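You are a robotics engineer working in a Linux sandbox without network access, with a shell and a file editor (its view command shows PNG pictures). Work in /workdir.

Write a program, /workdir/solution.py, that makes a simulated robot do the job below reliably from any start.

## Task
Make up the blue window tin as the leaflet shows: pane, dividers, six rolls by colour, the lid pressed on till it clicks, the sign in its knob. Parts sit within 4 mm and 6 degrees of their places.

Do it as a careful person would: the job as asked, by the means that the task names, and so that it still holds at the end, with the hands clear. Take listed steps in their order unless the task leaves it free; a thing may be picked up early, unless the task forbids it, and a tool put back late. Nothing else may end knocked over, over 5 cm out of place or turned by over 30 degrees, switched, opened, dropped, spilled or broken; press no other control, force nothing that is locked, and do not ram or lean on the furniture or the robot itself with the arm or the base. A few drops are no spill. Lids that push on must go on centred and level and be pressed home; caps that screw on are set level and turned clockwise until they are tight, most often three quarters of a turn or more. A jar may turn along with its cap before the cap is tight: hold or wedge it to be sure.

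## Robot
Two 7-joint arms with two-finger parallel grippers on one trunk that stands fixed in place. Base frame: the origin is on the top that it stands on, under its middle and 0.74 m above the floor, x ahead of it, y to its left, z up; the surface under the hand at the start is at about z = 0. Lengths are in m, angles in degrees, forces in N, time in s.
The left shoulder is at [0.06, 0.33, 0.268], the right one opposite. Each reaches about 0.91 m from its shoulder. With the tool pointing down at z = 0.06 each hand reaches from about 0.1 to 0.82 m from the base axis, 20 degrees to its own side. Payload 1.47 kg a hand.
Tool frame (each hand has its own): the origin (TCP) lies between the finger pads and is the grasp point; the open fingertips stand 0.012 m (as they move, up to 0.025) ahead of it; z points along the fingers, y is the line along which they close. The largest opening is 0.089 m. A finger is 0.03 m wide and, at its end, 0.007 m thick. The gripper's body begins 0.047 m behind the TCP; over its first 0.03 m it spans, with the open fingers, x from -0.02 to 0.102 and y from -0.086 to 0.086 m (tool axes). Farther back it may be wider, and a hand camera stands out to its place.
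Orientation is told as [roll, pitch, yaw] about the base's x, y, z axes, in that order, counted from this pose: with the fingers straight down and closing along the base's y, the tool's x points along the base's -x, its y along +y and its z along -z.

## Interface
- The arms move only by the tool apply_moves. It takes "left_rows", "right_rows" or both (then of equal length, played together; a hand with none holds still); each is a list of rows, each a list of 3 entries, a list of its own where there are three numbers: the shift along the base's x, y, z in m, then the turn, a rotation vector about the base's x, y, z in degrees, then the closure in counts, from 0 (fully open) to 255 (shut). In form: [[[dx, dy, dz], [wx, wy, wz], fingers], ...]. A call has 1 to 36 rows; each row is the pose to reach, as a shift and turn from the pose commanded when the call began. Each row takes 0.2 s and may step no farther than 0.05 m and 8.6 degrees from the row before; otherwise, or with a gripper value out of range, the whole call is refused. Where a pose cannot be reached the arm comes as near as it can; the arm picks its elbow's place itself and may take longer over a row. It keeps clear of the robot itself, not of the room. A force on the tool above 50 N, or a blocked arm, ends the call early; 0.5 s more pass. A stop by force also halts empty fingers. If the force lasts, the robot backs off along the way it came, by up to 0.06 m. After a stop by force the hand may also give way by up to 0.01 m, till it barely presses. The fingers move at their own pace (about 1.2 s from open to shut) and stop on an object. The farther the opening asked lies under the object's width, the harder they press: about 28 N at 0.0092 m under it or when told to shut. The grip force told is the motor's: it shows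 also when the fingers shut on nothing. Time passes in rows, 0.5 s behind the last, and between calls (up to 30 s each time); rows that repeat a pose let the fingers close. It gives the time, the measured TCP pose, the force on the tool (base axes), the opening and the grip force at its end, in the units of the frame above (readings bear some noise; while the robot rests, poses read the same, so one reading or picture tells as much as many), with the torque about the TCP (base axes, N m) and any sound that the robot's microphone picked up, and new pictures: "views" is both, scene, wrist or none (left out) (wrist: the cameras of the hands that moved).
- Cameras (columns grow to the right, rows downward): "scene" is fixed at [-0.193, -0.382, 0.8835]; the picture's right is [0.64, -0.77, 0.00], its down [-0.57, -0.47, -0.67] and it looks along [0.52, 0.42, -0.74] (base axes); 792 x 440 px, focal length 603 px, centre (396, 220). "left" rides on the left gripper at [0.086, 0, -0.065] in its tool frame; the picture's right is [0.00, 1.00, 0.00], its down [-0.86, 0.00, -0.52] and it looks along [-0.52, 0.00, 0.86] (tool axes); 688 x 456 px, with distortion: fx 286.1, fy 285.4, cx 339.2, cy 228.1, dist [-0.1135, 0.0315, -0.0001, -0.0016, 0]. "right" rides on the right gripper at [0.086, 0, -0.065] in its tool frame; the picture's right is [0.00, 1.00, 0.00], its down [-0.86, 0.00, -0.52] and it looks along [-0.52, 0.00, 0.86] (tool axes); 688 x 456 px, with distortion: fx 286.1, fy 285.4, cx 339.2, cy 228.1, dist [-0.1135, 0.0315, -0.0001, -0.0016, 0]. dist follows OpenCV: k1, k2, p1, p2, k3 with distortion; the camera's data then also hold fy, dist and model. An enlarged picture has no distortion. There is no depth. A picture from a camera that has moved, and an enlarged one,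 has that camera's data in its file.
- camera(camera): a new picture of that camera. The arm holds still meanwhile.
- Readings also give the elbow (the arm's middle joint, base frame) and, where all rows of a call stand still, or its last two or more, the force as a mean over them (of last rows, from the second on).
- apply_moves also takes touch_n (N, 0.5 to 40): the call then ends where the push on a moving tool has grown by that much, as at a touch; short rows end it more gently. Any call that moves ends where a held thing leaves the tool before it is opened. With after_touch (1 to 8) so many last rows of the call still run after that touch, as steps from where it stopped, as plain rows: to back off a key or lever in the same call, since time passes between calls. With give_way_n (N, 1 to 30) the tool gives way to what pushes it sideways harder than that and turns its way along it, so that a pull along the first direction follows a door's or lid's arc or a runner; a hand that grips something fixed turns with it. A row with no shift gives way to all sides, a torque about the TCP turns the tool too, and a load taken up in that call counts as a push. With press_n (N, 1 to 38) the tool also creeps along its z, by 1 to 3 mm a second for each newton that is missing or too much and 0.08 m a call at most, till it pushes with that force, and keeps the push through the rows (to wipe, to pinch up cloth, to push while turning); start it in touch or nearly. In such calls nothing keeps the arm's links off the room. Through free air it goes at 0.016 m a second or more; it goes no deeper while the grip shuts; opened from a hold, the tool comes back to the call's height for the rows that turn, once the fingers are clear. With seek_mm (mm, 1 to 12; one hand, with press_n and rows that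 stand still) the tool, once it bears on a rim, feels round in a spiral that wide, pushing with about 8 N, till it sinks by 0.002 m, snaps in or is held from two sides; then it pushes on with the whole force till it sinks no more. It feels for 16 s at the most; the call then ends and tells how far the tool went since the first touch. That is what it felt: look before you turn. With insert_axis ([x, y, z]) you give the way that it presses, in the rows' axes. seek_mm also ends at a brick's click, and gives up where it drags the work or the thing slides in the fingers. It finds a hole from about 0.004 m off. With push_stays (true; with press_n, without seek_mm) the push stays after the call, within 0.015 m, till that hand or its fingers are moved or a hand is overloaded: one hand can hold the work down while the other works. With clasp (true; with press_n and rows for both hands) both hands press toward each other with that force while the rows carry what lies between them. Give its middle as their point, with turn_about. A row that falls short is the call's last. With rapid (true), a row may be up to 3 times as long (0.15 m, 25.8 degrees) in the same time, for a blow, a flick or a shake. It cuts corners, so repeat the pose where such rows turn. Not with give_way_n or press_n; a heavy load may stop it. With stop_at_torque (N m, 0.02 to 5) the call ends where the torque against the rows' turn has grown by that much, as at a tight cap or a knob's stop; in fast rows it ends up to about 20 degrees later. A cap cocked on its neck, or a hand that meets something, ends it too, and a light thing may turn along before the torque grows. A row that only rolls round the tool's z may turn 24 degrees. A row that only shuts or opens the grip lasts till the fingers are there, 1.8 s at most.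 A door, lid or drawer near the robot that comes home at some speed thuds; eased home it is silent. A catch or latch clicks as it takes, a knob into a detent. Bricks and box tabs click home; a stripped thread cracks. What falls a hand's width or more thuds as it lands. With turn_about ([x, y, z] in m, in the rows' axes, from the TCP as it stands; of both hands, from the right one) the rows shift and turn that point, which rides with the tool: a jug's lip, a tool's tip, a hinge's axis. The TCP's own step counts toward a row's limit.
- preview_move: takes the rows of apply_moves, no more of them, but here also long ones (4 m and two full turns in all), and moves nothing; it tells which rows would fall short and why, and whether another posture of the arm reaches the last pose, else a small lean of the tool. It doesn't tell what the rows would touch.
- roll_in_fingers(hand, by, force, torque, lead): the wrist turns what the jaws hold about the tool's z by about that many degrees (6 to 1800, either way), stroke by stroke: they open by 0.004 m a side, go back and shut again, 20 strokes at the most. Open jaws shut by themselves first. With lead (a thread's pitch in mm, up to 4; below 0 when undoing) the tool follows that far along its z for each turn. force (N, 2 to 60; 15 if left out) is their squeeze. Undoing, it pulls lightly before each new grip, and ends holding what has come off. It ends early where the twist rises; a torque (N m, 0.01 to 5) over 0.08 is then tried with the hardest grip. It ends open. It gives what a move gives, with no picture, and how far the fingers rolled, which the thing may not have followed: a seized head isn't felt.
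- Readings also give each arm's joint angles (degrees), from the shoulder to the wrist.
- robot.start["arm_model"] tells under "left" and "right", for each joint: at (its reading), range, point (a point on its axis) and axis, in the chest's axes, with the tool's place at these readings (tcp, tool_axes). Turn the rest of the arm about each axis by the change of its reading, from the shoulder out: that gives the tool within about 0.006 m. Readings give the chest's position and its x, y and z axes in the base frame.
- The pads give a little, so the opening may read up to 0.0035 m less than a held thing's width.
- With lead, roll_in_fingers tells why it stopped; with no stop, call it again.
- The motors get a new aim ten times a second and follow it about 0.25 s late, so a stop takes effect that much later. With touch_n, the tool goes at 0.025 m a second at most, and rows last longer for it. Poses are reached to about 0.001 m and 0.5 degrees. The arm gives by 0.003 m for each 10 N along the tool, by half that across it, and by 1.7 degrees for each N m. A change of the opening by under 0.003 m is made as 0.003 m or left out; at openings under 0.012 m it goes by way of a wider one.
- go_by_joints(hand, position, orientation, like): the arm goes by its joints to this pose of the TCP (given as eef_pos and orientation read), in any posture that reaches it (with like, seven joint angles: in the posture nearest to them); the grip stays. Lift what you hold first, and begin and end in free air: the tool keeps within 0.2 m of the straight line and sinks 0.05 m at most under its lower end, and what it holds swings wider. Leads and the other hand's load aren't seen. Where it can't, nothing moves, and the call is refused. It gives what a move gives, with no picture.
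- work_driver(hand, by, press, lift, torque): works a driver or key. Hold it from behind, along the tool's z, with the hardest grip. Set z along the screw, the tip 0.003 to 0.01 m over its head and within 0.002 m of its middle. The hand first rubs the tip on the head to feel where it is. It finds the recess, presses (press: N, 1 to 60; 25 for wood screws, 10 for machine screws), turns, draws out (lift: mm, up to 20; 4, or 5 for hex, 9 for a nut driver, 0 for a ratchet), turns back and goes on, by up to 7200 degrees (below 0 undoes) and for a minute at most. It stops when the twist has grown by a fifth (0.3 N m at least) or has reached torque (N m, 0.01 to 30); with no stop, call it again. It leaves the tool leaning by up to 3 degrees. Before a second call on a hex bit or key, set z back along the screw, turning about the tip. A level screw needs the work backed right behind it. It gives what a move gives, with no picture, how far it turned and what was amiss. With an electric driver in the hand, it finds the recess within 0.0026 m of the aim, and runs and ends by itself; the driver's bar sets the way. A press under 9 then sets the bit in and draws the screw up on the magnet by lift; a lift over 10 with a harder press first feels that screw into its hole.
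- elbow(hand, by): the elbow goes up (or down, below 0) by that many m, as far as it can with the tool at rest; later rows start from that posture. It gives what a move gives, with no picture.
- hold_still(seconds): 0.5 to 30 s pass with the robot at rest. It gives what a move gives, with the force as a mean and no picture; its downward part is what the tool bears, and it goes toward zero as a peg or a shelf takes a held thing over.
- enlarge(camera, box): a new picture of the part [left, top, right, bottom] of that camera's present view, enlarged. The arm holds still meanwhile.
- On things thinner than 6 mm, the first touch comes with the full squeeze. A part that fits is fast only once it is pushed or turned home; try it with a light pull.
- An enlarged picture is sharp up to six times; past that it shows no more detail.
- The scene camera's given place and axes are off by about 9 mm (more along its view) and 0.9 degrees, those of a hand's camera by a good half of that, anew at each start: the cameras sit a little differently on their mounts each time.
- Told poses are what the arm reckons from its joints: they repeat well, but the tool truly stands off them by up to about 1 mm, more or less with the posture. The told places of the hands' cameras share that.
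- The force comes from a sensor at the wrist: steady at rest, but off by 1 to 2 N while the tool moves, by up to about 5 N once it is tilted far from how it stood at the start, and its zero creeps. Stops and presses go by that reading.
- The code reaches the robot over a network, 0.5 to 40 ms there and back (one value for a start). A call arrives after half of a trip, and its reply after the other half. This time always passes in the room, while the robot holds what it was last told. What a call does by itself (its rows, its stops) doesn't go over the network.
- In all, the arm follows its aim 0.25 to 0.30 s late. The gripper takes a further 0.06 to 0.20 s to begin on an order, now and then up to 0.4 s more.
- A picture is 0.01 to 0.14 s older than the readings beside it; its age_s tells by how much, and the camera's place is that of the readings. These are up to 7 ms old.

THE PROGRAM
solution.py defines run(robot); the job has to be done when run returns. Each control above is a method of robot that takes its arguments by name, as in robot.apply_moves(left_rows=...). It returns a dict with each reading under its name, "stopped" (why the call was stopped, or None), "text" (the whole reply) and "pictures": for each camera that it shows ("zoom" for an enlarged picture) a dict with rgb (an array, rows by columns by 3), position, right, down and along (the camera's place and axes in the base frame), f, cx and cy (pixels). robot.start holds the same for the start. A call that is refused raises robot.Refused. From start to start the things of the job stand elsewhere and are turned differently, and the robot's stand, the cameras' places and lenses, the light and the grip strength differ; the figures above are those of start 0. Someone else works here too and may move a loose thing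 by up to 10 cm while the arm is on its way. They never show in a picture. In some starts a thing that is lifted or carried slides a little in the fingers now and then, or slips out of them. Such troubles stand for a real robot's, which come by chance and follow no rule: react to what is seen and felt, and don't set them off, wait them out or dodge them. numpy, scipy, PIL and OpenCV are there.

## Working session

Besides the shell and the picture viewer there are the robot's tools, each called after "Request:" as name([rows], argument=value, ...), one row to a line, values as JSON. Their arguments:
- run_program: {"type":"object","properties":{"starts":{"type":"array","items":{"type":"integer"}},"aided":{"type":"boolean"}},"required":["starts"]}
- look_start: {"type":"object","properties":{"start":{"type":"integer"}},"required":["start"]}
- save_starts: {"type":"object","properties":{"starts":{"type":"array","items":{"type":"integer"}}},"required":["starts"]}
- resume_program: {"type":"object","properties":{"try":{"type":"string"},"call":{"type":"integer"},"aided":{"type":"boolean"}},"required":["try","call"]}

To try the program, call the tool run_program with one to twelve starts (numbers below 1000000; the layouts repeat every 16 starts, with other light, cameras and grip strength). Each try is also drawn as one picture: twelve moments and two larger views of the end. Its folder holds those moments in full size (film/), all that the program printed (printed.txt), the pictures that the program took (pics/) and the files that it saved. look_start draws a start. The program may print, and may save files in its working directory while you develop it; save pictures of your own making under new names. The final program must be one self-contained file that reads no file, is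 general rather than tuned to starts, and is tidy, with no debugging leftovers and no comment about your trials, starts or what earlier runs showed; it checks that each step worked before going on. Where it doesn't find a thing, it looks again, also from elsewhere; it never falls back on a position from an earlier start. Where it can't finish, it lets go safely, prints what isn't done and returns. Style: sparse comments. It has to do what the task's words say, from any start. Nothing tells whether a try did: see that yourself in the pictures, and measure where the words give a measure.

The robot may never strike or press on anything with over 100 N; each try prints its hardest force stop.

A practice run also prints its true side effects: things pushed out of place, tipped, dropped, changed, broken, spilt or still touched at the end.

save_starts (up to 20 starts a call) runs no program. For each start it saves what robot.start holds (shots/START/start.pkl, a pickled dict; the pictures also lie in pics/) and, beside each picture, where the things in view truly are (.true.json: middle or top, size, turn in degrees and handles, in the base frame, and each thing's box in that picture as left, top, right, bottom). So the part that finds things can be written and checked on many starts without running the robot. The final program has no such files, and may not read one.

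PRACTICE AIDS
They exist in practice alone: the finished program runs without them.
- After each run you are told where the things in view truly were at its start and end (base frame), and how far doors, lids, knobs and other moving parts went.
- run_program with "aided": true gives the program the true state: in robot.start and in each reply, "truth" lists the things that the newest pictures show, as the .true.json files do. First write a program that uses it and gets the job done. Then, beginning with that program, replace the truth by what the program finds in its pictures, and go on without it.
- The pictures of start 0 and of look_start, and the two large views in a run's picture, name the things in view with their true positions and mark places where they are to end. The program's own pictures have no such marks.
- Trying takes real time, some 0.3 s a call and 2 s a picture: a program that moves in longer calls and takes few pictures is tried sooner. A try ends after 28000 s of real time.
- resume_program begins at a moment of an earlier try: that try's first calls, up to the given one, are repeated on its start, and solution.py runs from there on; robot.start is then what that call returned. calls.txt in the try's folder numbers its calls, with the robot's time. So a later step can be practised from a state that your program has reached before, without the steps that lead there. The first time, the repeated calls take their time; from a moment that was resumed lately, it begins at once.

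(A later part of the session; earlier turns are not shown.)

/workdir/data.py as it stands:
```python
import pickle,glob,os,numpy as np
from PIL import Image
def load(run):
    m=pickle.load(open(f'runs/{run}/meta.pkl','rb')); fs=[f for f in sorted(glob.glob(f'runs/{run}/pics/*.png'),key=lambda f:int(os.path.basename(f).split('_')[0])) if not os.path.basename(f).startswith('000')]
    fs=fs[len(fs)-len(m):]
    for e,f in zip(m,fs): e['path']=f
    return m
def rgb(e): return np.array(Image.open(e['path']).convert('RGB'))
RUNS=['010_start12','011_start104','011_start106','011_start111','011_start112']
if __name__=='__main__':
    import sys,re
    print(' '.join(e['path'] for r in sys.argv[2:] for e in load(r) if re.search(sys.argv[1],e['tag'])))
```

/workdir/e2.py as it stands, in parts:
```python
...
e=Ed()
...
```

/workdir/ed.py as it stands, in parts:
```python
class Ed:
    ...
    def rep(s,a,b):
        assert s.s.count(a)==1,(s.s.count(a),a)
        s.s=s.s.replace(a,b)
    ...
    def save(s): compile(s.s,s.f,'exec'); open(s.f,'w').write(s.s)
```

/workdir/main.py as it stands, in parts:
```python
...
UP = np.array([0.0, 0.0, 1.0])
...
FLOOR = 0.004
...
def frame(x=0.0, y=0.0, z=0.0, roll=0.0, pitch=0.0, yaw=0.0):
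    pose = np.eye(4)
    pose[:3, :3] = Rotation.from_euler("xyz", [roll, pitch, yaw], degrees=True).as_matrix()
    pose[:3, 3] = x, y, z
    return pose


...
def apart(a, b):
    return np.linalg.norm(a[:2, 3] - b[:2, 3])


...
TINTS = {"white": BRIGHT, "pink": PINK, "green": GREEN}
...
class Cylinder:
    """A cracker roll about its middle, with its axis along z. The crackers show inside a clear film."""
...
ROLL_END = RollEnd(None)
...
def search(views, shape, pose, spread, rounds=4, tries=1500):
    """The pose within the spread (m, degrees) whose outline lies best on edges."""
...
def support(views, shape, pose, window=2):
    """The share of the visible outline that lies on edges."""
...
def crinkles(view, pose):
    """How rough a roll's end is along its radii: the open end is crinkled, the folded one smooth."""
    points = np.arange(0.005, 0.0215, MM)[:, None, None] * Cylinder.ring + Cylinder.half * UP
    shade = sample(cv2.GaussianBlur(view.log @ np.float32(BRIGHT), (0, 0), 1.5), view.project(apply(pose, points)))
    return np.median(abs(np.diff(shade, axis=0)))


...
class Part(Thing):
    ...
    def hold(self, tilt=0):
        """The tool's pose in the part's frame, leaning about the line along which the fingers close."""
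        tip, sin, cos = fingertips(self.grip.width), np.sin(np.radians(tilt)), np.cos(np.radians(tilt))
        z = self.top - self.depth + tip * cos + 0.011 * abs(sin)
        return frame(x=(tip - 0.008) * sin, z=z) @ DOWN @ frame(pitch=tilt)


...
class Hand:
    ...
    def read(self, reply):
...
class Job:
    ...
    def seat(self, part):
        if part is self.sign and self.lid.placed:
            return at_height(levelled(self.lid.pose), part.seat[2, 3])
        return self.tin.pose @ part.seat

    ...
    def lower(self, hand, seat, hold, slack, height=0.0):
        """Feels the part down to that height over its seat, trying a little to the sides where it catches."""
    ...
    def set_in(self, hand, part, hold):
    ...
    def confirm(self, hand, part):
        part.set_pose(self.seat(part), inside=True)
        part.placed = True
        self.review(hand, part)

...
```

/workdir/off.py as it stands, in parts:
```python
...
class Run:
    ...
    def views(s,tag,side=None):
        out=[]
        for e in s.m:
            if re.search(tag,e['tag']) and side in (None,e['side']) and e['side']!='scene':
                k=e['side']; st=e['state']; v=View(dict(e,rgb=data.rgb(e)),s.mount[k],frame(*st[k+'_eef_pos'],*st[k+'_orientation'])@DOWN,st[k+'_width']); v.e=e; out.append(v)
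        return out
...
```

```bash
cd /workdir && cat off.py; ls runs | wc -l; du -sh runs; df -h . | tail -1; grep -h crinkles runs/*/log.txt | awk '{print $3}' | sort -n | awk '{a[NR]=$1} END{for(i=1;i<=NR;i+=int(NR/40)) printf "%s ", a[i]; print NR}'
```

```text
import data,pickle,os,re,time
from main import *
np.set_printoptions(suppress=True,linewidth=200,precision=2)
class Run:
    def __init__(s,name):
        s.name=name; s.m=data.load(name); f=f'runs/{name}/mount.pkl'
        s.mount=pickle.load(open(f,'rb')) if os.path.exists(f) else {k:np.zeros(6) for k in ('left','right')}
    def views(s,tag,side=None):
        out=[]
        for e in s.m:
            if re.search(tag,e['tag']) and side in (None,e['side']) and e['side']!='scene':
                k=e['side']; st=e['state']; v=View(dict(e,rgb=data.rgb(e)),s.mount[k],frame(*st[k+'_eef_pos'],*st[k+'_orientation'])@DOWN,st[k+'_width']); v.e=e; out.append(v)
        return out
def truths(views,name):
    out=[]
    for v in views:
        for t in v.e['truth'] or []:
            if name in t['name'] and all(np.linalg.norm(np.subtract(t['centre'],o['centre']))>0.02 for o in out): out.append(t)
    return out
def tin_truth(views):
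    t=truths(views,'window tin')[0]; return frame(*t['centre'][:2],0,yaw=t['yaw'])@frame(y=-0.0015)
def diff(a,b):
    d=inverse(a)@b; return np.r_[d[:3,3]*1000,Rotation.from_matrix(d[:3,:3]).as_rotvec(degrees=True)]
def draw(view,items,k=1):
    im=cv2.resize(view.picture['rgb'],None,fx=k,fy=k,interpolation=cv2.INTER_CUBIC)
    for shape,pose,*col in items:
        for u in view.outline(shape,pose)[1]: cv2.circle(im,tuple(int(round(a)) for a in (u+.5)*k-.5),1,col[0] if col else (255,0,0),-1)
    return im
def sheet(ims,cols,path,sc=1):
    h=max(i.shape[0] for i in ims); w=max(i.shape[1] for i in ims); S=np.zeros((h*-(-len(ims)//cols),w*cols,3),np.uint8)
    for n,i in enumerate(ims): S[n//cols*h:n//cols*h+i.shape[0],n%cols*w:n%cols*w+i.shape[1]]=i if i.ndim==3 else i[...,None]
    cv2.imwrite(path,cv2.resize(S,None,fx=sc,fy=sc,interpolation=cv2.INTER_AREA)[...,::-1])
178
7.6G	runs
/dev/vda        252G  9.1G   73G  12% /
0.0018 0.0021 0.0022 0.0027 0.0028 0.0030 0.0031 0.0034 0.0039 0.0043 0.0044 0.0048 0.0051 0.0053 0.0057 0.0061 0.0065 0.0068 0.0078 0.0087 0.0099 0.0327 0.0343 0.0361 0.0400 0.0409 0.0444 0.0470 0.0479 0.0483 0.0484 0.0523 0.0538 0.0546 0.0568 0.0577 0.0581 0.0591 0.0608 0.0624 0.0672 0.0844 124
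```

```bash
cd /workdir && cat > t58.py <<'E'
from off import *
import glob,itertools
class Hole(Cylinder):
    def outline(self, eye):
        return 0.0082*self.ring+0.0468*UP, np.cross(UP,self.ring), self.ring
H=Hole(None)
rows=[]
for d in sorted(glob.glob('runs/04[12]_*')+glob.glob('runs/039_*')+glob.glob('runs/034_*')+glob.glob('runs/038_*')):
    name=os.path.basename(d)
    if not os.path.exists(d+'/meta.pkl'): continue
    r=Run(name)
    L=[l for l in open(d+'/log.txt') if re.search(r'^ *\d+ inspect:\w+_roll',l)]
    for l in L:
        n=int(re.search(r'#(\d+)',l).group(1)); tilt=int(float(l.split()[-1])) if 'tilt' in l else -1
        if tilt not in (0,180): continue
        g=re.findall(r'\[([^\]]*)\]',l); p=np.array(g[1].split(),float)/1000; a=np.array(g[2].split(),float); pose=frame(*p,*a)
        m=r.m; r.m=[e for e in m if n-13<e['n']<=n]; vs=r.views('inspect'); r.m=m
        c=[crinkles(v,pose) for v in vs]
        rows.append((tilt,np.median(c),support(vs,H,pose),name,l.split()[1]))
rows.sort(key=lambda r:r[1])
for r in rows[:10]+rows[-3:]: print(r)
rows.sort(key=lambda r:r[2]); print()
for r in rows[:10]+rows[-3:]: print(r)
print(len(rows))
E
time python3 t58.py
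```

```text
(180, np.float32(0.0024795532), np.float32(0.011196229), '041_start390', 'inspect:white_roll')
(180, np.float32(0.0034623146), np.float32(0.008142402), '042_start390', 'inspect:white_roll')
(0, np.float32(0.017083406), np.float32(0.8587769), '042_start394', 'inspect:green_roll')
(0, np.float32(0.017440796), np.float32(0.747601), '039_start386', 'inspect:pink_roll')
(0, np.float32(0.017827272), np.float32(0.69280267), '042_start394', 'inspect:green_roll')
(0, np.float32(0.017916203), np.float32(0.7436402), '042_start394', 'inspect:green_roll')
(0, np.float32(0.018378735), np.float32(0.8505422), '038_start376', 'inspect:white_roll')
(0, np.float32(0.018765688), np.float32(0.895143), '042_start394', 'inspect:green_roll')
(0, np.float32(0.019519567), np.float32(0.7625917), '041_start395', 'inspect:green_roll')
(0, np.float32(0.0196805), np.float32(0.8149122), '041_start397', 'inspect:green_roll')
(0, np.float32(0.030200243), np.float32(0.8798167), '039_start385', 'inspect:white_roll')
(0, np.float32(0.03038311), np.float32(0.81173885), '039_start386', 'inspect:white_roll')
(0, np.float32(0.0336442), np.float32(0.8092592), '039_start389', 'inspect:white_roll')

(180, np.float32(0.0034623146), np.float32(0.008142402), '042_start390', 'inspect:white_roll')
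(180, np.float32(0.0024795532), np.float32(0.011196229), '041_start390', 'inspect:white_roll')
(0, np.float32(0.022650242), np.float32(0.59166664), '034_start357', 'inspect:pink_roll')
(0, np.float32(0.021994114), np.float32(0.6159527), '034_start357', 'inspect:pink_roll')
(0, np.float32(0.017827272), np.float32(0.69280267), '042_start394', 'inspect:green_roll')
(0, np.float32(0.025822401), np.float32(0.7195683), '039_start386', 'inspect:white_roll')
(0, np.float32(0.024502754), np.float32(0.7398235), '042_start398', 'inspect:white_roll')
(0, np.float32(0.017916203), np.float32(0.7436402), '042_start394', 'inspect:green_roll')
(0, np.float32(0.017440796), np.float32(0.747601), '039_start386', 'inspect:pink_roll')
(0, np.float32(0.019519567), np.float32(0.7625917), '041_start395', 'inspect:green_roll')
(0, np.float32(0.023592234), np.float32(0.93303084), '039_start384', 'inspect:green_roll')
(0, np.float32(0.028364897), np.float32(0.93796194), '039_start387', 'inspect:green_roll')
(0, np.float32(0.029828072), np.float32(0.95), '039_start385', 'inspect:green_roll')
94
real	0m10.162s
user	0m9.738s
sys	0m0.492s
```

```bash
cd /workdir && cat ed.py && diff main.py main_v15.py && python3 - <<'E'
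from ed import Ed
e=Ed()
e.rep('''    rests = [frame(z=0.025, pitch=90) @ frame(yaw=turn) for turn in range(0, 360, 15)]

    def __init__(self, colour, x, y):
        super().__init__(colour + " roll", ROLL_END, Cylinder(TINTS[colour]))
        self.colour, self.seat = colour, frame(x, y, FLOOR + self.foot, yaw=90)
''','''
    def __init__(self, colour, x, y):
        super().__init__(colour + " roll", ROLL_END, Cylinder(TINTS[colour]))
        self.colour, self.seat, self.trim = colour, frame(x, y, FLOOR + self.foot, yaw=90), np.zeros(2)
''')
e.rep('''        self.spread = [0.008, 0.012, 0.012, 10, 6, 0] if leaning else [0.012, 0.012, 0.006, 0, 0, 0]
''','''        self.spread = [0.008, 0.012, 0.012, 10, 6, 0] if leaning else [0.012, 0.012, 0.006, 0, 0, 0]

    def measure(self, views):
        pose, score = super().measure(views)
        self.inverted = not self.lying and np.median([crinkles(view, pose) for view in views]) < 0.007
        return pose, score
''')
e.rep('''        return self.lying and abs(hold[2, 3]) > 0.01
''','''        return abs(hold[2, 3]) > 0.01 if self.lying else self.inverted

    def rests(self):
        z, pitch = (0.025, 90) if self.lying else (0.046, 60)
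        return [frame(z=z, pitch=pitch, yaw=way) @ frame(yaw=turn) for way, turn in product((0, 90), range(0, 360, 15))]
''')
e.rep('''    rests = [frame(0, 0.02 * side, 0.002, roll=50 * side) for side in (-1, 1)]
''','')
e.rep('''    def nudges(self):
        """Ways to move it where''','''    def rests(self):
        """Poses on the table from which it comes to lie flat."""
        return [frame(0, 0.02 * side, 0.002, roll=50 * side) for side in (-1, 1)]

    def nudges(self):
        """Ways to move it where''')
e.rep('product((0, 180), part.rests)]','product((0, 180), part.rests())]')
e.rep('''"""Lays a plate that is held by its foot, or a roll held by its end, on the table to be taken anew."""''','''"""Lays a part that is held by its foot, or by a lying end, on the table to be taken anew."""''')
e.rep('''            self.lower(hand, seat, hold, 0.02, 0.004)''','''            self.lower(hand, frame(*part.trim) @ seat, hold, 0.02, 0.004)''')
e.rep('''        self.set_in(hand, part, hold)
        self.confirm(hand, part)
''','''        righting = part in self.rolls and part.pose is not None and apart(part.pose, self.seat(part)) < 0.012
        self.set_in(hand, part, hold)
        self.confirm(hand, part)
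        if righting and part.pose is not None and not part.placed:
            part.trim = np.clip(part.trim + 0.7 * (self.seat(part) - part.pose)[:2, 3], -0.003, 0.003)
''')
e.save()
E
cat resbuild.py; sed -n 312,318p runs/042_start390/calls.txt; grep -n "review" runs/042_start390/log.txt | sed -n 6,8p | cut -c1-200
```

```text
class Ed:
    def __init__(s,f='/workdir/main.py'): s.f=f; s.s=open(f).read()
    def rep(s,a,b):
        assert s.s.count(a)==1,(s.s.count(a),a)
        s.s=s.s.replace(a,b)
    def between(s,a,z,b):
        assert s.s.count(a)==1,(s.s.count(a),a)
        i=s.s.index(a); k=s.s.index(z,i+len(a)); s.s=s.s[:i]+b+s.s[k:]
    def save(s): compile(s.s,s.f,'exec'); open(s.f,'w').write(s.s)
# resbuild.py "placed idx" "todo idx" "x,y lost"
import sys,pickle,numpy as np
s=pickle.load(open('shots/0/start.pkl','rb'))
pics={k:{a:float(s['pictures'][k][a]) for a in ('f','cx','cy')} for k in ('left','right')}
tail=f'''
_init0 = _Spy.__init__
def _init1(s, robot):
    _init0(s, robot)
    s.start.update({{k: v for k, v in robot.hold_still(seconds=0.5).items() if k not in ('truth', 'pictures')}})
    s.start.setdefault('arm_model', {s['arm_model']!r}); s.last = s.start
    s.start['pictures'] = {{k: dict(v, rgb=np.zeros((456, 688, 3))) for k, v in {pics!r}.items()}}
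_Spy.__init__ = _init1
_begin, _work = Job.begin, Job.work
def _b(j):
    j.recover()
    for h in j.hands: h.closure = 1.0
    fp = j.find_parts
    def first(views):
        for k in {sys.argv[1]}: p = j.parts[k]; p.set_pose(j.seat(p), True); p.placed = True
        del j.find_parts; fp(views)
    j.find_parts = first
    _begin(j)
    todo = [j.parts[k] for k in {sys.argv[2]}]; lost = frame({sys.argv[3]})
    todo.sort(key=lambda p: -1 if p.pose is None else apart(p.pose, lost)); todo = todo[:1]; todo[0].lost_at = lost
    Job.next_part = lambda j: next((p for p in todo if not p.placed and p.tries < 4), None)
Job.begin = _b
'''
open('solution.py','w').write(open('main.py').read()+open('devtail.py').read()+tail)
312 557.2 s apply_moves
313 559.0 s apply_moves
314 559.7 s apply_moves
315 561.7 s apply_moves
316 562.6 s go_by_joints
317 565.7 s go_by_joints
318 567.5 s go_by_joints
34:   515 review #288 right 0.92 [220.4 10.7 0.0][0.0 0.0 -73.4] vs truth [0.1 0.8 -0.0] tilt 0
41:   583 review:white_roll #330 right 0.9 [219.9 10.6 0.0][0.0 0.0 -73.3] vs truth [0.1 0.3 -0.0] tilt 0
44:   672 review #386 left 0.9 [218.9 10.1 0.0][0.0 0.0 -72.3] vs truth [0.2 -0.8 -0.0] tilt 0
```

```bash
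cd /workdir && python3 resbuild.py "[0,1,2,3]" "[4,5]" "0.177,-0.002"
```

```text
(no output)
```

Request:
resume_program(try="042_start390", call=314, aided=true)

```text
start 390: the program ran to its end; ended at 1127 s after 327 calls; force stops 0; side effects: none; picture: runs/043_start390/film.png
truly, at the start (base frame, m): blue window tin middle [0.221, 0.012, 0.045], turned -73.0 degrees; window pane middle [0.402, 0.314, 0.05], turned -81.0 degrees; long divider middle [0.353, 0.306, 0.036], turned -81.0 degrees; short divider middle [0.259, 0.26, 0.036], turned -81.0 degrees; short divider middle [0.299, 0.327, 0.036], turned -81.0 degrees; yellow sign middle [0.205, 0.282, 0.036], turned -81.0 degrees; white cracker roll middle [0.384, -0.284, 0.057], turned -73.0 degrees; white cracker roll middle [0.475, -0.358, 0.057], turned -33.0 degrees; pink cracker roll middle [0.394, -0.368, 0.057], turned -33.0 degrees; pink cracker roll middle [0.455, -0.19, 0.057], turned -113.0 degrees; green cracker roll middle [0.374, -0.199, 0.057], turned -113.0 degrees; green cracker roll middle [0.465, -0.274, 0.057], turned -73.0 degrees; blue tin lid middle [0.248, -0.308, 0.038], turned 94.0 degrees; cracker tin leaflet middle [0.579, 0.051, 0.133], turned -85.0 degrees; roll board middle [0.332, -0.29, 0.004], turned -83.0 degrees; slotted board middle [0.304, 0.298, 0.011], turned -81.0 degrees
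truly, at the end (base frame, m): blue window tin middle [0.221, 0.011, 0.045], turned -73.0 degrees; window pane middle [0.151, -0.011, 0.046], turned -73.0 degrees; long divider middle [0.222, 0.013, 0.032], turned -73.0 degrees; short divider middle [0.212, 0.047, 0.032], turned -164.0 degrees; short divider middle [0.233, -0.022, 0.032], turned 17.0 degrees; yellow sign middle [0.205, 0.281, 0.036], turned -80.0 degrees; white cracker roll middle [0.384, -0.284, 0.057], turned -73.0 degrees; white cracker roll middle [0.168, 0.069, 0.053], turned -164.0 degrees; pink cracker roll middle [0.394, -0.368, 0.057], turned -33.0 degrees; pink cracker roll middle [0.455, -0.19, 0.057], turned -113.0 degrees; green cracker roll middle [0.374, -0.199, 0.057], turned -113.0 degrees; green cracker roll middle [0.465, -0.274, 0.057], turned -73.0 degrees; blue tin lid middle [0.248, -0.308, 0.038], turned 94.0 degrees; slotted board middle [0.304, 0.298, 0.011], turned -80.0 degrees; roll board middle [0.332, -0.29, 0.004], turned -83.0 degrees
Not done: white roll, pink roll, pink roll, green roll, green roll, lid, sign
```

```bash
cd /workdir && cut -c1-220 runs/043_start390/log.txt; cp main.py main_v16.py; python3 -m pyflakes main.py 2>&1 | head; awk 'length>140' main.py | wc -l; python3 - <<'E'
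import ast,re
s=open('main.py').read()
names=set()
for n in ast.walk(ast.parse(s)):
    if isinstance(n,(ast.FunctionDef,ast.ClassDef)): names.add(n.name)
    if isinstance(n,ast.Name) and isinstance(n.ctx,ast.Store): names.add(n.id)
    if isinstance(n,ast.Attribute) and isinstance(n.ctx,ast.Store): names.add(n.attr)
    if isinstance(n,ast.arg): names.add(n.arg)
print([k for k in names if len(re.findall(r'\b'+k+r'\b',s))<2])
for f in ast.walk(ast.parse(s)):
    if isinstance(f,ast.FunctionDef):
        st={n.id for n in ast.walk(f) if isinstance(n,ast.Name) and isinstance(n.ctx,ast.Store)}|{a.arg for a in f.args.args}
        ld={n.id for n in ast.walk(f) if isinstance(n,ast.Name) and isinstance(n.ctx,ast.Load)}
        u=st-ld-{'_','self'}
        if u: print(f.name,u)
E
```

```text
     0 recover #0 
   622 calibrate #46 ('left', [0.75, 0.75, 0.75, 0.75, 0.75, 0.75, 0.75, 0.75, 0.41, 0.93, 0.93, 0.93, 0.93, 0.93, 0.93, 0.93, 0.93, 0.93], '[2.4 3.6 3.0]', '[0.5 0.3 -0.1]', '[218.8 10.0 0.0][0.0 0.0 -72.3]', 'vs truth 
   654 calibrate #65 ('right', [0.88, 0.88, 0.88, 0.88, 0.88, 0.88, 0.88, 0.88, 0.88, 0.72, 0.72, 0.72, 0.72, 0.72, 0.72, 0.72, 0.72, 0.72], '[-1.2 -3.6 0.6]', '[0.9 0.0 -0.4]', '[219.8 10.3 0.0][0.0 0.0 -72.9]', 'vs tru
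   654 find_parts #65  missing: white roll
   683 check:white_roll #81 False [0.2, 0.3, 0.28, 0.24, 0.23, 0.31] False 
   683 review:white_roll #81 left 0.91 [218.7 10.0 0.0][0.0 0.0 -72.4] vs truth [0.2 -1.0 -0.0] tilt 0
   723 find_parts #109 white roll None  missing: white roll
   762 find_fallen:white_roll #129 [0.62, 0.42, 0.35, 0.39, 0.34, 0.3] [177.3 -1.1 52.1][0.0 0.0 0.0] vs truth [0.3 -0.1 -0.9] tilt 180
   786 review #145 left 0.91 [218.8 10.0 0.0][0.0 0.0 -72.4] vs truth [0.3 -0.9 -0.0] tilt 0
   810    crinkles 0.0037 [0.59]
   810    crinkles 0.0021 [0.59]
   810    crinkles 0.0023 [0.59]
   810 inspect:white_roll #160 left [0.59] [176.1 -1.5 51.3][0.0 0.0 0.0] vs truth [-0.9 -0.5 -1.7] tilt 180
   832 pick:white_roll #171 left [0.56] cost 2 tilt 0 0.0497 
   856 lower #177 [0.0 0.0 0.2][-0.2 0.0 -0.1]
   900 find_parts #208 white roll [475.3 -44.4 26.5][-94.7 90.0 0.0] vs truth [-1.5 -2.2 -1.6] tilt 90 missing: 
   925 review #222 left 0.94 [218.7 10.0 0.0][0.0 0.0 -72.4] vs truth [0.3 -1.0 -0.0] tilt 0
   946 inspect:white_roll #234 right [0.51] [473.9 -45.7 24.5][1.9 86.8 95.8] vs truth [0.3 -0.7 -2.8] tilt 90
   968   #239 apply_moves right [479.2 -45.0 73.9] F [-0.3, 0.1, 0.7] w 0.0304 stopped in row 9 (right hand): touch
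   991 nudge:white_roll #252 
  1006 inspect:white_roll #261 right [0.59] [455.8 -47.0 25.5][145.0 89.9 -120.0] vs truth [-0.5 -1.7 -2.1] tilt 90
  1031 pick:white_roll #270 right [0.72] cost 3 tilt 12 0.0497 [-7.8 1.7 0.0][167.9 -90.0 0.0]
  1038    crinkles 0.0577 [0.66]
  1046    crinkles 0.0029 [0.55]
  1072 hand_over:white_roll #296 ([0.66, 0.55, 0.89], '[0.0 0.0 51.5][180.0 0.0 180.0]')
  1076 tin_in_place #300 (np.True_, [0.97])
  1100 lower #305 [0.4 -0.3 4.0][-0.2 0.1 0.2]
  1121 check:white_roll #323 True [0.89, 0.9] [-0.8 -1.3 -0.2][0.0 0.0 0.0] vs truth [-1.2 -0.5 -0.2] tilt 0
  1121 review:white_roll #323 left 0.9 [218.8 10.1 0.0][0.0 0.0 -72.4] vs truth [0.2 -0.8 -0.0] tilt 0
  1127 END mem 393 [('pane', 0), ('long divider', 0), ('short divider', 0), ('short divider', 0), ('white roll', 0), ('white roll', 2), ('pink roll', 0), ('pink roll', 0), ('green roll', 0), ('green roll', 0), ('lid', 0)
python3.13: No module named pyflakes
4
['run']
outline {'eye'}
set_pose {'inside'}
badly_held {'hold'}
set_pose {'inside'}
set_pose {'inside'}
```

```bash
cd /workdir && cp main.py solution.py
```

```text
(no output)
```

Request:
run_program(starts=[502,503,504,505,506,507,508,509])

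```text
start 502: the program ran to its end; ended at 1213 s after 675 calls; force stops 0; side effects: none; picture: runs/044_start502/film.png
truly, at the start (base frame, m): blue window tin middle [0.221, 0.012, 0.045], turned -73.0 degrees; window pane middle [0.402, 0.314, 0.05], turned -81.0 degrees; long divider middle [0.353, 0.306, 0.036], turned -81.0 degrees; short divider middle [0.259, 0.26, 0.036], turned -81.0 degrees; short divider middle [0.299, 0.327, 0.036], turned -81.0 degrees; yellow sign middle [0.205, 0.282, 0.036], turned -81.0 degrees; white cracker roll middle [0.384, -0.284, 0.057], turned -73.0 degrees; white cracker roll middle [0.475, -0.358, 0.057], turned -33.0 degrees; pink cracker roll middle [0.394, -0.368, 0.057], turned -33.0 degrees; pink cracker roll middle [0.455, -0.19, 0.057], turned -113.0 degrees; green cracker roll middle [0.374, -0.199, 0.057], turned -113.0 degrees; green cracker roll middle [0.465, -0.274, 0.057], turned -73.0 degrees; blue tin lid middle [0.248, -0.308, 0.038], turned 94.0 degrees; cracker tin leaflet middle [0.579, 0.051, 0.133], turned -85.0 degrees; roll board middle [0.332, -0.29, 0.004], turned -83.0 degrees
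truly, at the end (base frame, m): blue window tin middle [0.222, 0.012, 0.045], turned -73.0 degrees; window pane middle [0.153, -0.011, 0.046], turned -73.0 degrees; yellow sign middle [0.221, 0.01, 0.151], turned -72.0 degrees; blue tin lid middle [0.22, 0.011, 0.108], turned 107.0 degrees; slotted board middle [0.303, 0.298, 0.011], turned -80.0 degrees; roll board middle [0.332, -0.29, 0.004], turned -83.0 degrees
The tin is made up.

start 503: the program ran to its end; ended at 1382 s after 724 calls; force stops 0; side effects: none; picture: runs/044_start503/film.png
truly, at the start (base frame, m): blue window tin middle [0.28, 0.164, 0.045], turned 166.0 degrees; window pane middle [0.462, 0.511, 0.05], turned -79.0 degrees; long divider middle [0.413, 0.502, 0.036], turned -79.0 degrees; short divider middle [0.321, 0.453, 0.036], turned -79.0 degrees; short divider middle [0.358, 0.522, 0.036], turned -79.0 degrees; yellow sign middle [0.266, 0.474, 0.036], turned -79.0 degrees; white cracker roll middle [0.386, -0.108, 0.057], turned -82.0 degrees; white cracker roll middle [0.464, -0.196, 0.057], turned -42.0 degrees; pink cracker roll middle [0.39, -0.315, 0.025], turned -174.0 degrees; pink cracker roll middle [0.471, -0.027, 0.057], turned -122.0 degrees; green cracker roll middle [0.39, -0.023, 0.057], turned -122.0 degrees; green cracker roll middle [0.468, -0.111, 0.057], turned -82.0 degrees; blue tin lid middle [0.213, -0.113, 0.038], turned -113.0 degrees; cracker tin leaflet middle [0.617, 0.192, 0.133], turned -92.0 degrees; roll board middle [0.334, -0.106, 0.004], turned -92.0 degrees; slotted board middle [0.364, 0.492, 0.011], turned -79.0 degrees
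truly, at the end (base frame, m): blue window tin middle [0.281, 0.164, 0.045], turned 167.0 degrees; window pane middle [0.298, 0.235, 0.046], turned 167.0 degrees; short divider middle [0.316, 0.155, 0.032], turned 77.0 degrees; yellow sign middle [0.281, 0.166, 0.151], turned 167.0 degrees; white cracker roll middle [0.359, 0.18, 0.053], turned 35.0 degrees; pink cracker roll middle [0.288, 0.194, 0.053], turned -114.0 degrees; blue tin lid middle [0.282, 0.166, 0.108], turned 167.0 degrees; slotted board middle [0.363, 0.492, 0.011], turned -79.0 degrees; roll board middle [0.334, -0.106, 0.004], turned -92.0 degrees
Trying again: the white roll seems to have been moved.
Trying again: the white roll is not where it was.
The tin is made up.

start 504: the program ran to its end; ended at 1515 s after 817 calls; force stops 0; side effects: none; picture: runs/044_start504/film.png
truly, at the start (base frame, m): blue window tin middle [0.24, -0.13, 0.045], turned 12.0 degrees; window pane middle [0.485, 0.169, 0.05], turned -89.0 degrees; long divider middle [0.435, 0.168, 0.036], turned -89.0 degrees; short divider middle [0.336, 0.137, 0.036], turned -89.0 degrees; short divider middle [0.385, 0.198, 0.036], turned -89.0 degrees; yellow sign middle [0.285, 0.167, 0.036], turned -89.0 degrees; white cracker roll middle [0.432, -0.372, 0.057], turned -79.0 degrees; white cracker roll middle [0.607, -0.449, 0.025], turned -91.0 degrees; pink cracker roll middle [0.433, -0.457, 0.057], turned -39.0 degrees; pink cracker roll middle [0.512, -0.285, 0.057], turned -119.0 degrees; green cracker roll middle [0.43, -0.287, 0.057], turned -119.0 degrees; green cracker roll middle [0.514, -0.37, 0.057], turned -79.0 degrees; blue tin lid middle [0.3, -0.374, 0.038], turned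 -89.0 degrees; roll board middle [0.38, -0.373, 0.004], turned -89.0 degrees; cracker tin leaflet middle [0.648, -0.041, 0.133], turned -88.0 degrees; slotted board middle [0.385, 0.168, 0.011], turned -89.0 degrees
truly, at the end (base frame, m): blue window tin middle [0.238, -0.13, 0.045], turned 11.0 degrees; window pane middle [0.252, -0.202, 0.046], turned 11.0 degrees; short divider middle [0.205, -0.135, 0.032], turned -77.0 degrees; short divider middle [0.274, -0.122, 0.032], turned -78.0 degrees; yellow sign middle [0.239, -0.132, 0.151], turned 11.0 degrees; white cracker roll middle [0.176, -0.176, 0.053], turned 96.0 degrees; pink cracker roll middle [0.245, -0.163, 0.053], turned 105.0 degrees; green cracker roll middle [0.315, -0.148, 0.053], turned -19.0 degrees; blue tin lid middle [0.239, -0.132, 0.108], turned 11.0 degrees; slotted board middle [0.384, 0.168, 0.011], turned -89.0 degrees; roll board middle [0.38, -0.373, 0.004], turned -89.0 degrees
Trying again: there is no way to the white roll's seat.
Trying again: the left hand falls short.
Trying again: the pink roll seems to have been moved.
Trying again: the pink roll is not where it was.
The tin is made up.

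start 505: the program ran to its end; ended at 1210 s after 643 calls; force stops 0; side effects: none; picture: runs/044_start505/film.png
truly, at the start (base frame, m): blue window tin middle [0.217, -0.15, 0.045], turned 115.0 degrees; window pane middle [0.45, 0.173, 0.05], turned -88.0 degrees; long divider middle [0.4, 0.171, 0.036], turned -88.0 degrees; short divider middle [0.301, 0.138, 0.036], turned -88.0 degrees; short divider middle [0.349, 0.2, 0.036], turned -88.0 degrees; yellow sign middle [0.25, 0.166, 0.036], turned -88.0 degrees; white cracker roll middle [0.405, -0.44, 0.057], turned -76.0 degrees; white cracker roll middle [0.492, -0.52, 0.057], turned -36.0 degrees; pink cracker roll middle [0.41, -0.525, 0.057], turned -36.0 degrees; pink cracker roll middle [0.484, -0.249, 0.049], turned -30.0 degrees; green cracker roll middle [0.399, -0.356, 0.057], turned -116.0 degrees; green cracker roll middle [0.486, -0.435, 0.057], turned -76.0 degrees; blue tin lid middle [0.238, -0.485, 0.037], turned -90.0 degrees; cracker tin leaflet middle [0.624, -0.091, 0.133], turned -88.0 degrees; slotted board middle [0.35, 0.17, 0.011], turned -88.0 degrees; roll board middle [0.353, -0.444, 0.004], turned -86.0 degrees
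truly, at the end (base frame, m): blue window tin middle [0.217, -0.148, 0.045], turned 115.0 degrees; yellow sign middle [0.219, -0.148, 0.151], turned -65.0 degrees; blue tin lid middle [0.219, -0.148, 0.108], turned 115.0 degrees; slotted board middle [0.348, 0.17, 0.011], turned -88.0 degrees; roll board middle [0.353, -0.444, 0.004], turned -86.0 degrees
The tin is made up.

start 506: the program ran to its end; ended at 1490 s after 776 calls; force stops 0; side effects: none; picture: runs/044_start506/film.png
truly, at the start (base frame, m): blue window tin middle [0.264, 0.186, 0.045], turned 109.0 degrees; window pane middle [0.486, 0.448, 0.05], turned -98.0 degrees; long divider middle [0.437, 0.455, 0.036], turned -98.0 degrees; short divider middle [0.333, 0.438, 0.036], turned -98.0 degrees; short divider middle [0.391, 0.491, 0.036], turned -98.0 degrees; yellow sign middle [0.288, 0.475, 0.036], turned -98.0 degrees; white cracker roll middle [0.388, -0.157, 0.057], turned -84.0 degrees; white cracker roll middle [0.57, -0.303, 0.025], turned -98.0 degrees; pink cracker roll middle [0.379, -0.281, 0.057], turned 9.0 degrees; pink cracker roll middle [0.476, -0.078, 0.057], turned -124.0 degrees; green cracker roll middle [0.382, -0.056, 0.057], turned -134.0 degrees; green cracker roll middle [0.561, -0.251, 0.025], turned -98.0 degrees; blue tin lid middle [0.21, -0.143, 0.038], turned 71.0 degrees; roll board middle [0.337, -0.153, 0.004], turned -94.0 degrees; cracker tin leaflet middle [0.627, 0.192, 0.133], turned -94.0 degrees; slotted board middle [0.387, 0.462, 0.011], turned -98.0 degrees
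truly, at the end (base frame, m): blue window tin middle [0.265, 0.188, 0.045], turned 109.0 degrees; yellow sign middle [0.266, 0.189, 0.151], turned 110.0 degrees; blue tin lid middle [0.266, 0.189, 0.108], turned 109.0 degrees; roll board middle [0.337, -0.153, 0.004], turned -94.0 degrees; slotted board middle [0.383, 0.462, 0.011], turned -97.0 degrees
The tin is made up.

start 507: the program ran to its end; ended at 1358 s after 742 calls; force stops 0; side effects: none; picture: runs/044_start507/film.png
truly, at the start (base frame, m): blue window tin middle [0.225, 0.077, 0.045], turned 165.0 degrees; window pane middle [0.387, 0.421, 0.05], turned -79.0 degrees; long divider middle [0.337, 0.411, 0.036], turned -79.0 degrees; short divider middle [0.245, 0.362, 0.036], turned -79.0 degrees; short divider middle [0.283, 0.431, 0.036], turned -79.0 degrees; yellow sign middle [0.19, 0.382, 0.036], turned -79.0 degrees; white cracker roll middle [0.394, -0.194, 0.057], turned -75.0 degrees; white cracker roll middle [0.513, -0.371, 0.025], turned 8.0 degrees; pink cracker roll middle [0.402, -0.279, 0.057], turned -35.0 degrees; pink cracker roll middle [0.468, -0.102, 0.057], turned -115.0 degrees; green cracker roll middle [0.387, -0.109, 0.057], turned -115.0 degrees; green cracker roll middle [0.476, -0.186, 0.057], turned -75.0 degrees; blue tin lid middle [0.263, -0.206, 0.038], turned -85.0 degrees; cracker tin leaflet middle [0.583, 0.135, 0.133], turned -85.0 degrees; roll board middle [0.343, -0.199, 0.004], turned -85.0 degrees; slotted board middle [0.288, 0.401, 0.011], turned -79.0 degrees
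truly, at the end (base frame, m): blue window tin middle [0.225, 0.079, 0.045], turned 165.0 degrees; window pane middle [0.244, 0.149, 0.046], turned 165.0 degrees; long divider middle [0.224, 0.077, 0.032], turned 165.0 degrees; short divider middle [0.189, 0.087, 0.032], turned -105.0 degrees; short divider middle [0.259, 0.068, 0.032], turned 75.0 degrees; yellow sign middle [0.225, 0.081, 0.151], turned 165.0 degrees; white cracker roll middle [0.285, 0.024, 0.053], turned -40.0 degrees; white cracker roll middle [0.302, 0.091, 0.053], turned 63.0 degrees; pink cracker roll middle [0.234, 0.111, 0.053], turned 41.0 degrees; green cracker roll middle [0.163, 0.129, 0.053], turned -20.0 degrees; blue tin lid middle [0.225, 0.081, 0.108], turned 165.0 degrees; slotted board middle [0.286, 0.401, 0.011], turned -79.0 degrees; roll board middle [0.343, -0.199, 0.004], turned -85.0 degrees
The tin is made up.

start 508: the program ran to its end; ended at 1444 s after 769 calls; force stops 0; side effects: none; picture: runs/044_start508/film.png
truly, at the start (base frame, m): blue window tin middle [0.273, 0.016, 0.045], turned 166.0 degrees; window pane middle [0.413, 0.335, 0.05], turned -86.0 degrees; long divider middle [0.363, 0.332, 0.036], turned -86.0 degrees; short divider middle [0.265, 0.296, 0.036], turned -86.0 degrees; short divider middle [0.311, 0.359, 0.036], turned -86.0 degrees; yellow sign middle [0.213, 0.322, 0.036], turned -86.0 degrees; white cracker roll middle [0.403, -0.309, 0.057], turned -168.0 degrees; white cracker roll middle [0.524, -0.447, 0.025], turned 2.0 degrees; pink cracker roll middle [0.431, -0.476, 0.025], turned -2.0 degrees; pink cracker roll middle [0.491, -0.141, 0.057], turned 100.0 degrees; green cracker roll middle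 [0.413, -0.198, 0.057], turned -137.0 degrees; green cracker roll middle [0.522, -0.221, 0.057], turned 59.0 degrees; blue tin lid middle [0.239, -0.245, 0.036], turned 104.0 degrees; cracker tin leaflet middle [0.605, 0.071, 0.133], turned -84.0 degrees; roll board middle [0.37, -0.266, 0.004], turned -84.0 degrees; slotted board middle [0.313, 0.329, 0.011], turned -86.0 degrees
truly, at the end (base frame, m): blue window tin middle [0.274, 0.016, 0.045], turned 167.0 degrees; yellow sign middle [0.275, 0.018, 0.151], turned -13.0 degrees; blue tin lid middle [0.275, 0.018, 0.108], turned -13.0 degrees; slotted board middle [0.313, 0.329, 0.011], turned -86.0 degrees; roll board middle [0.37, -0.266, 0.004], turned -84.0 degrees
Trying again: the white roll seems to have been moved.
Trying again: the white roll is not where it was.
The tin is made up.

start 509: the program ran to its end; ended at 1257 s after 642 calls; force stops 0; side effects: none; picture: runs/044_start509/film.png
truly, at the start (base frame, m): blue window tin middle [0.336, 0.185, 0.045], turned 28.0 degrees; window pane middle [0.518, 0.472, 0.05], turned -87.0 degrees; long divider middle [0.468, 0.469, 0.036], turned -87.0 degrees; short divider middle [0.37, 0.434, 0.036], turned -87.0 degrees; short divider middle [0.417, 0.497, 0.036], turned -87.0 degrees; yellow sign middle [0.318, 0.462, 0.036], turned -87.0 degrees; white cracker roll middle [0.394, -0.13, 0.057], turned -88.0 degrees; white cracker roll middle [0.46, -0.339, 0.025], turned -12.0 degrees; pink cracker roll middle [0.383, -0.214, 0.057], turned -48.0 degrees; pink cracker roll middle [0.487, -0.056, 0.057], turned -128.0 degrees; green cracker roll middle [0.406, -0.046, 0.057], turned -128.0 degrees; green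 cracker roll middle [0.491, -0.148, 0.057], turned -72.0 degrees; blue tin lid middle [0.244, -0.149, 0.037], turned -95.0 degrees; roll board middle [0.343, -0.123, 0.004], turned -98.0 degrees; cracker tin leaflet middle [0.65, 0.145, 0.133], turned -96.0 degrees; slotted board middle [0.418, 0.467, 0.011], turned -87.0 degrees
truly, at the end (base frame, m): blue window tin middle [0.334, 0.187, 0.045], turned 28.0 degrees; window pane middle [0.367, 0.123, 0.046], turned -152.0 degrees; short divider middle [0.301, 0.173, 0.032], turned 117.0 degrees; short divider middle [0.365, 0.206, 0.032], turned 117.0 degrees; yellow sign middle [0.336, 0.186, 0.151], turned -153.0 degrees; white cracker roll middle [0.285, 0.125, 0.053], turned -4.0 degrees; pink cracker roll middle [0.35, 0.159, 0.053], turned -51.0 degrees; green cracker roll middle [0.413, 0.193, 0.053], turned 25.0 degrees; blue tin lid middle [0.335, 0.186, 0.108], turned -152.0 degrees; roll board middle [0.343, -0.123, 0.004], turned -98.0 degrees; slotted board middle [0.416, 0.467, 0.011], turned -87.0 degrees
The tin is made up.
```

```bash
cd /workdir; ls runs/044_start502 runs/044_start502/film; ls runs/044_start502/pics | tail -50 | tr '\n' ' '; cat runs/044_start502/pics/$(ls runs/044_start502/pics | grep json | tail -1)
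```

```text
runs/044_start502:
calls.txt
film
film.png
pics
printed.txt
solution.py

runs/044_start502/film:
00_0s.png
01_47s.png
02_86s.png
03_145s.png
04_216s.png
05_307s.png
06_381s.png
07_530s.png
08_741s.png
09_921s.png
10_1084s.png
11_1213s.png
573_zoom.json 573_zoom.png 579_right.json 579_right.png 586_zoom.json 586_zoom.png 599_zoom.json 599_zoom.png 605_zoom.json 605_zoom.png 610_zoom.json 610_zoom.png 615_zoom.json 615_zoom.png 619_zoom.json 619_zoom.png 623_zoom.json 623_zoom.png 630_right.json 630_right.png 637_zoom.json 637_zoom.png 652_zoom.json 652_zoom.png 657_zoom.json 657_zoom.png 662_zoom.json 662_zoom.png 668_zoom.json 668_zoom.png 673_zoom.json 673_zoom.png 678_zoom.json 678_zoom.png 683_zoom.json 683_zoom.png 688_zoom.json 688_zoom.png 692_zoom.json 692_zoom.png 699_left.json 699_left.png 706_zoom.json 706_zoom.png 717_zoom.json 717_zoom.png 722_zoom.json 722_zoom.png 728_zoom.json 728_zoom.png {"position": [0.1052, -0.078, 0.3748], "right": [-0.5997, 0.8002, -0.0007], "down": [0.6841, 0.5132, 0.5183], "along": [0.4151, 0.3104, -0.8552], "f": 402.4, "cx": 341.5, "cy": 228.5, "age_s": 0.033}
```

```bash
cd /workdir && cat > fin.py <<'E'
import sys,glob,cv2,numpy as np
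ims=[]
for d in sorted(glob.glob(f'runs/{sys.argv[1]}_*')):
    P=sorted(glob.glob(d+'/pics/*.png'),key=lambda p:int(p.split('/')[-1].split('_')[0]))
    k=[i for i,p in enumerate(P) if 'zoom' not in p][-2]
    for p in (P[k-5],P[-2]):
        im=cv2.resize(cv2.imread(p),(480,318)); cv2.putText(im,d[-3:],(4,22),0,0.7,(0,0,255),2); ims.append(im)
while len(ims)%4: ims.append(0*ims[0])
cv2.imwrite('v/fin_%s.png'%sys.argv[1],np.vstack([np.hstack(ims[i:i+4]) for i in range(0,len(ims),4)]))
E
python3 fin.py 044
```

```text
(no output)
```

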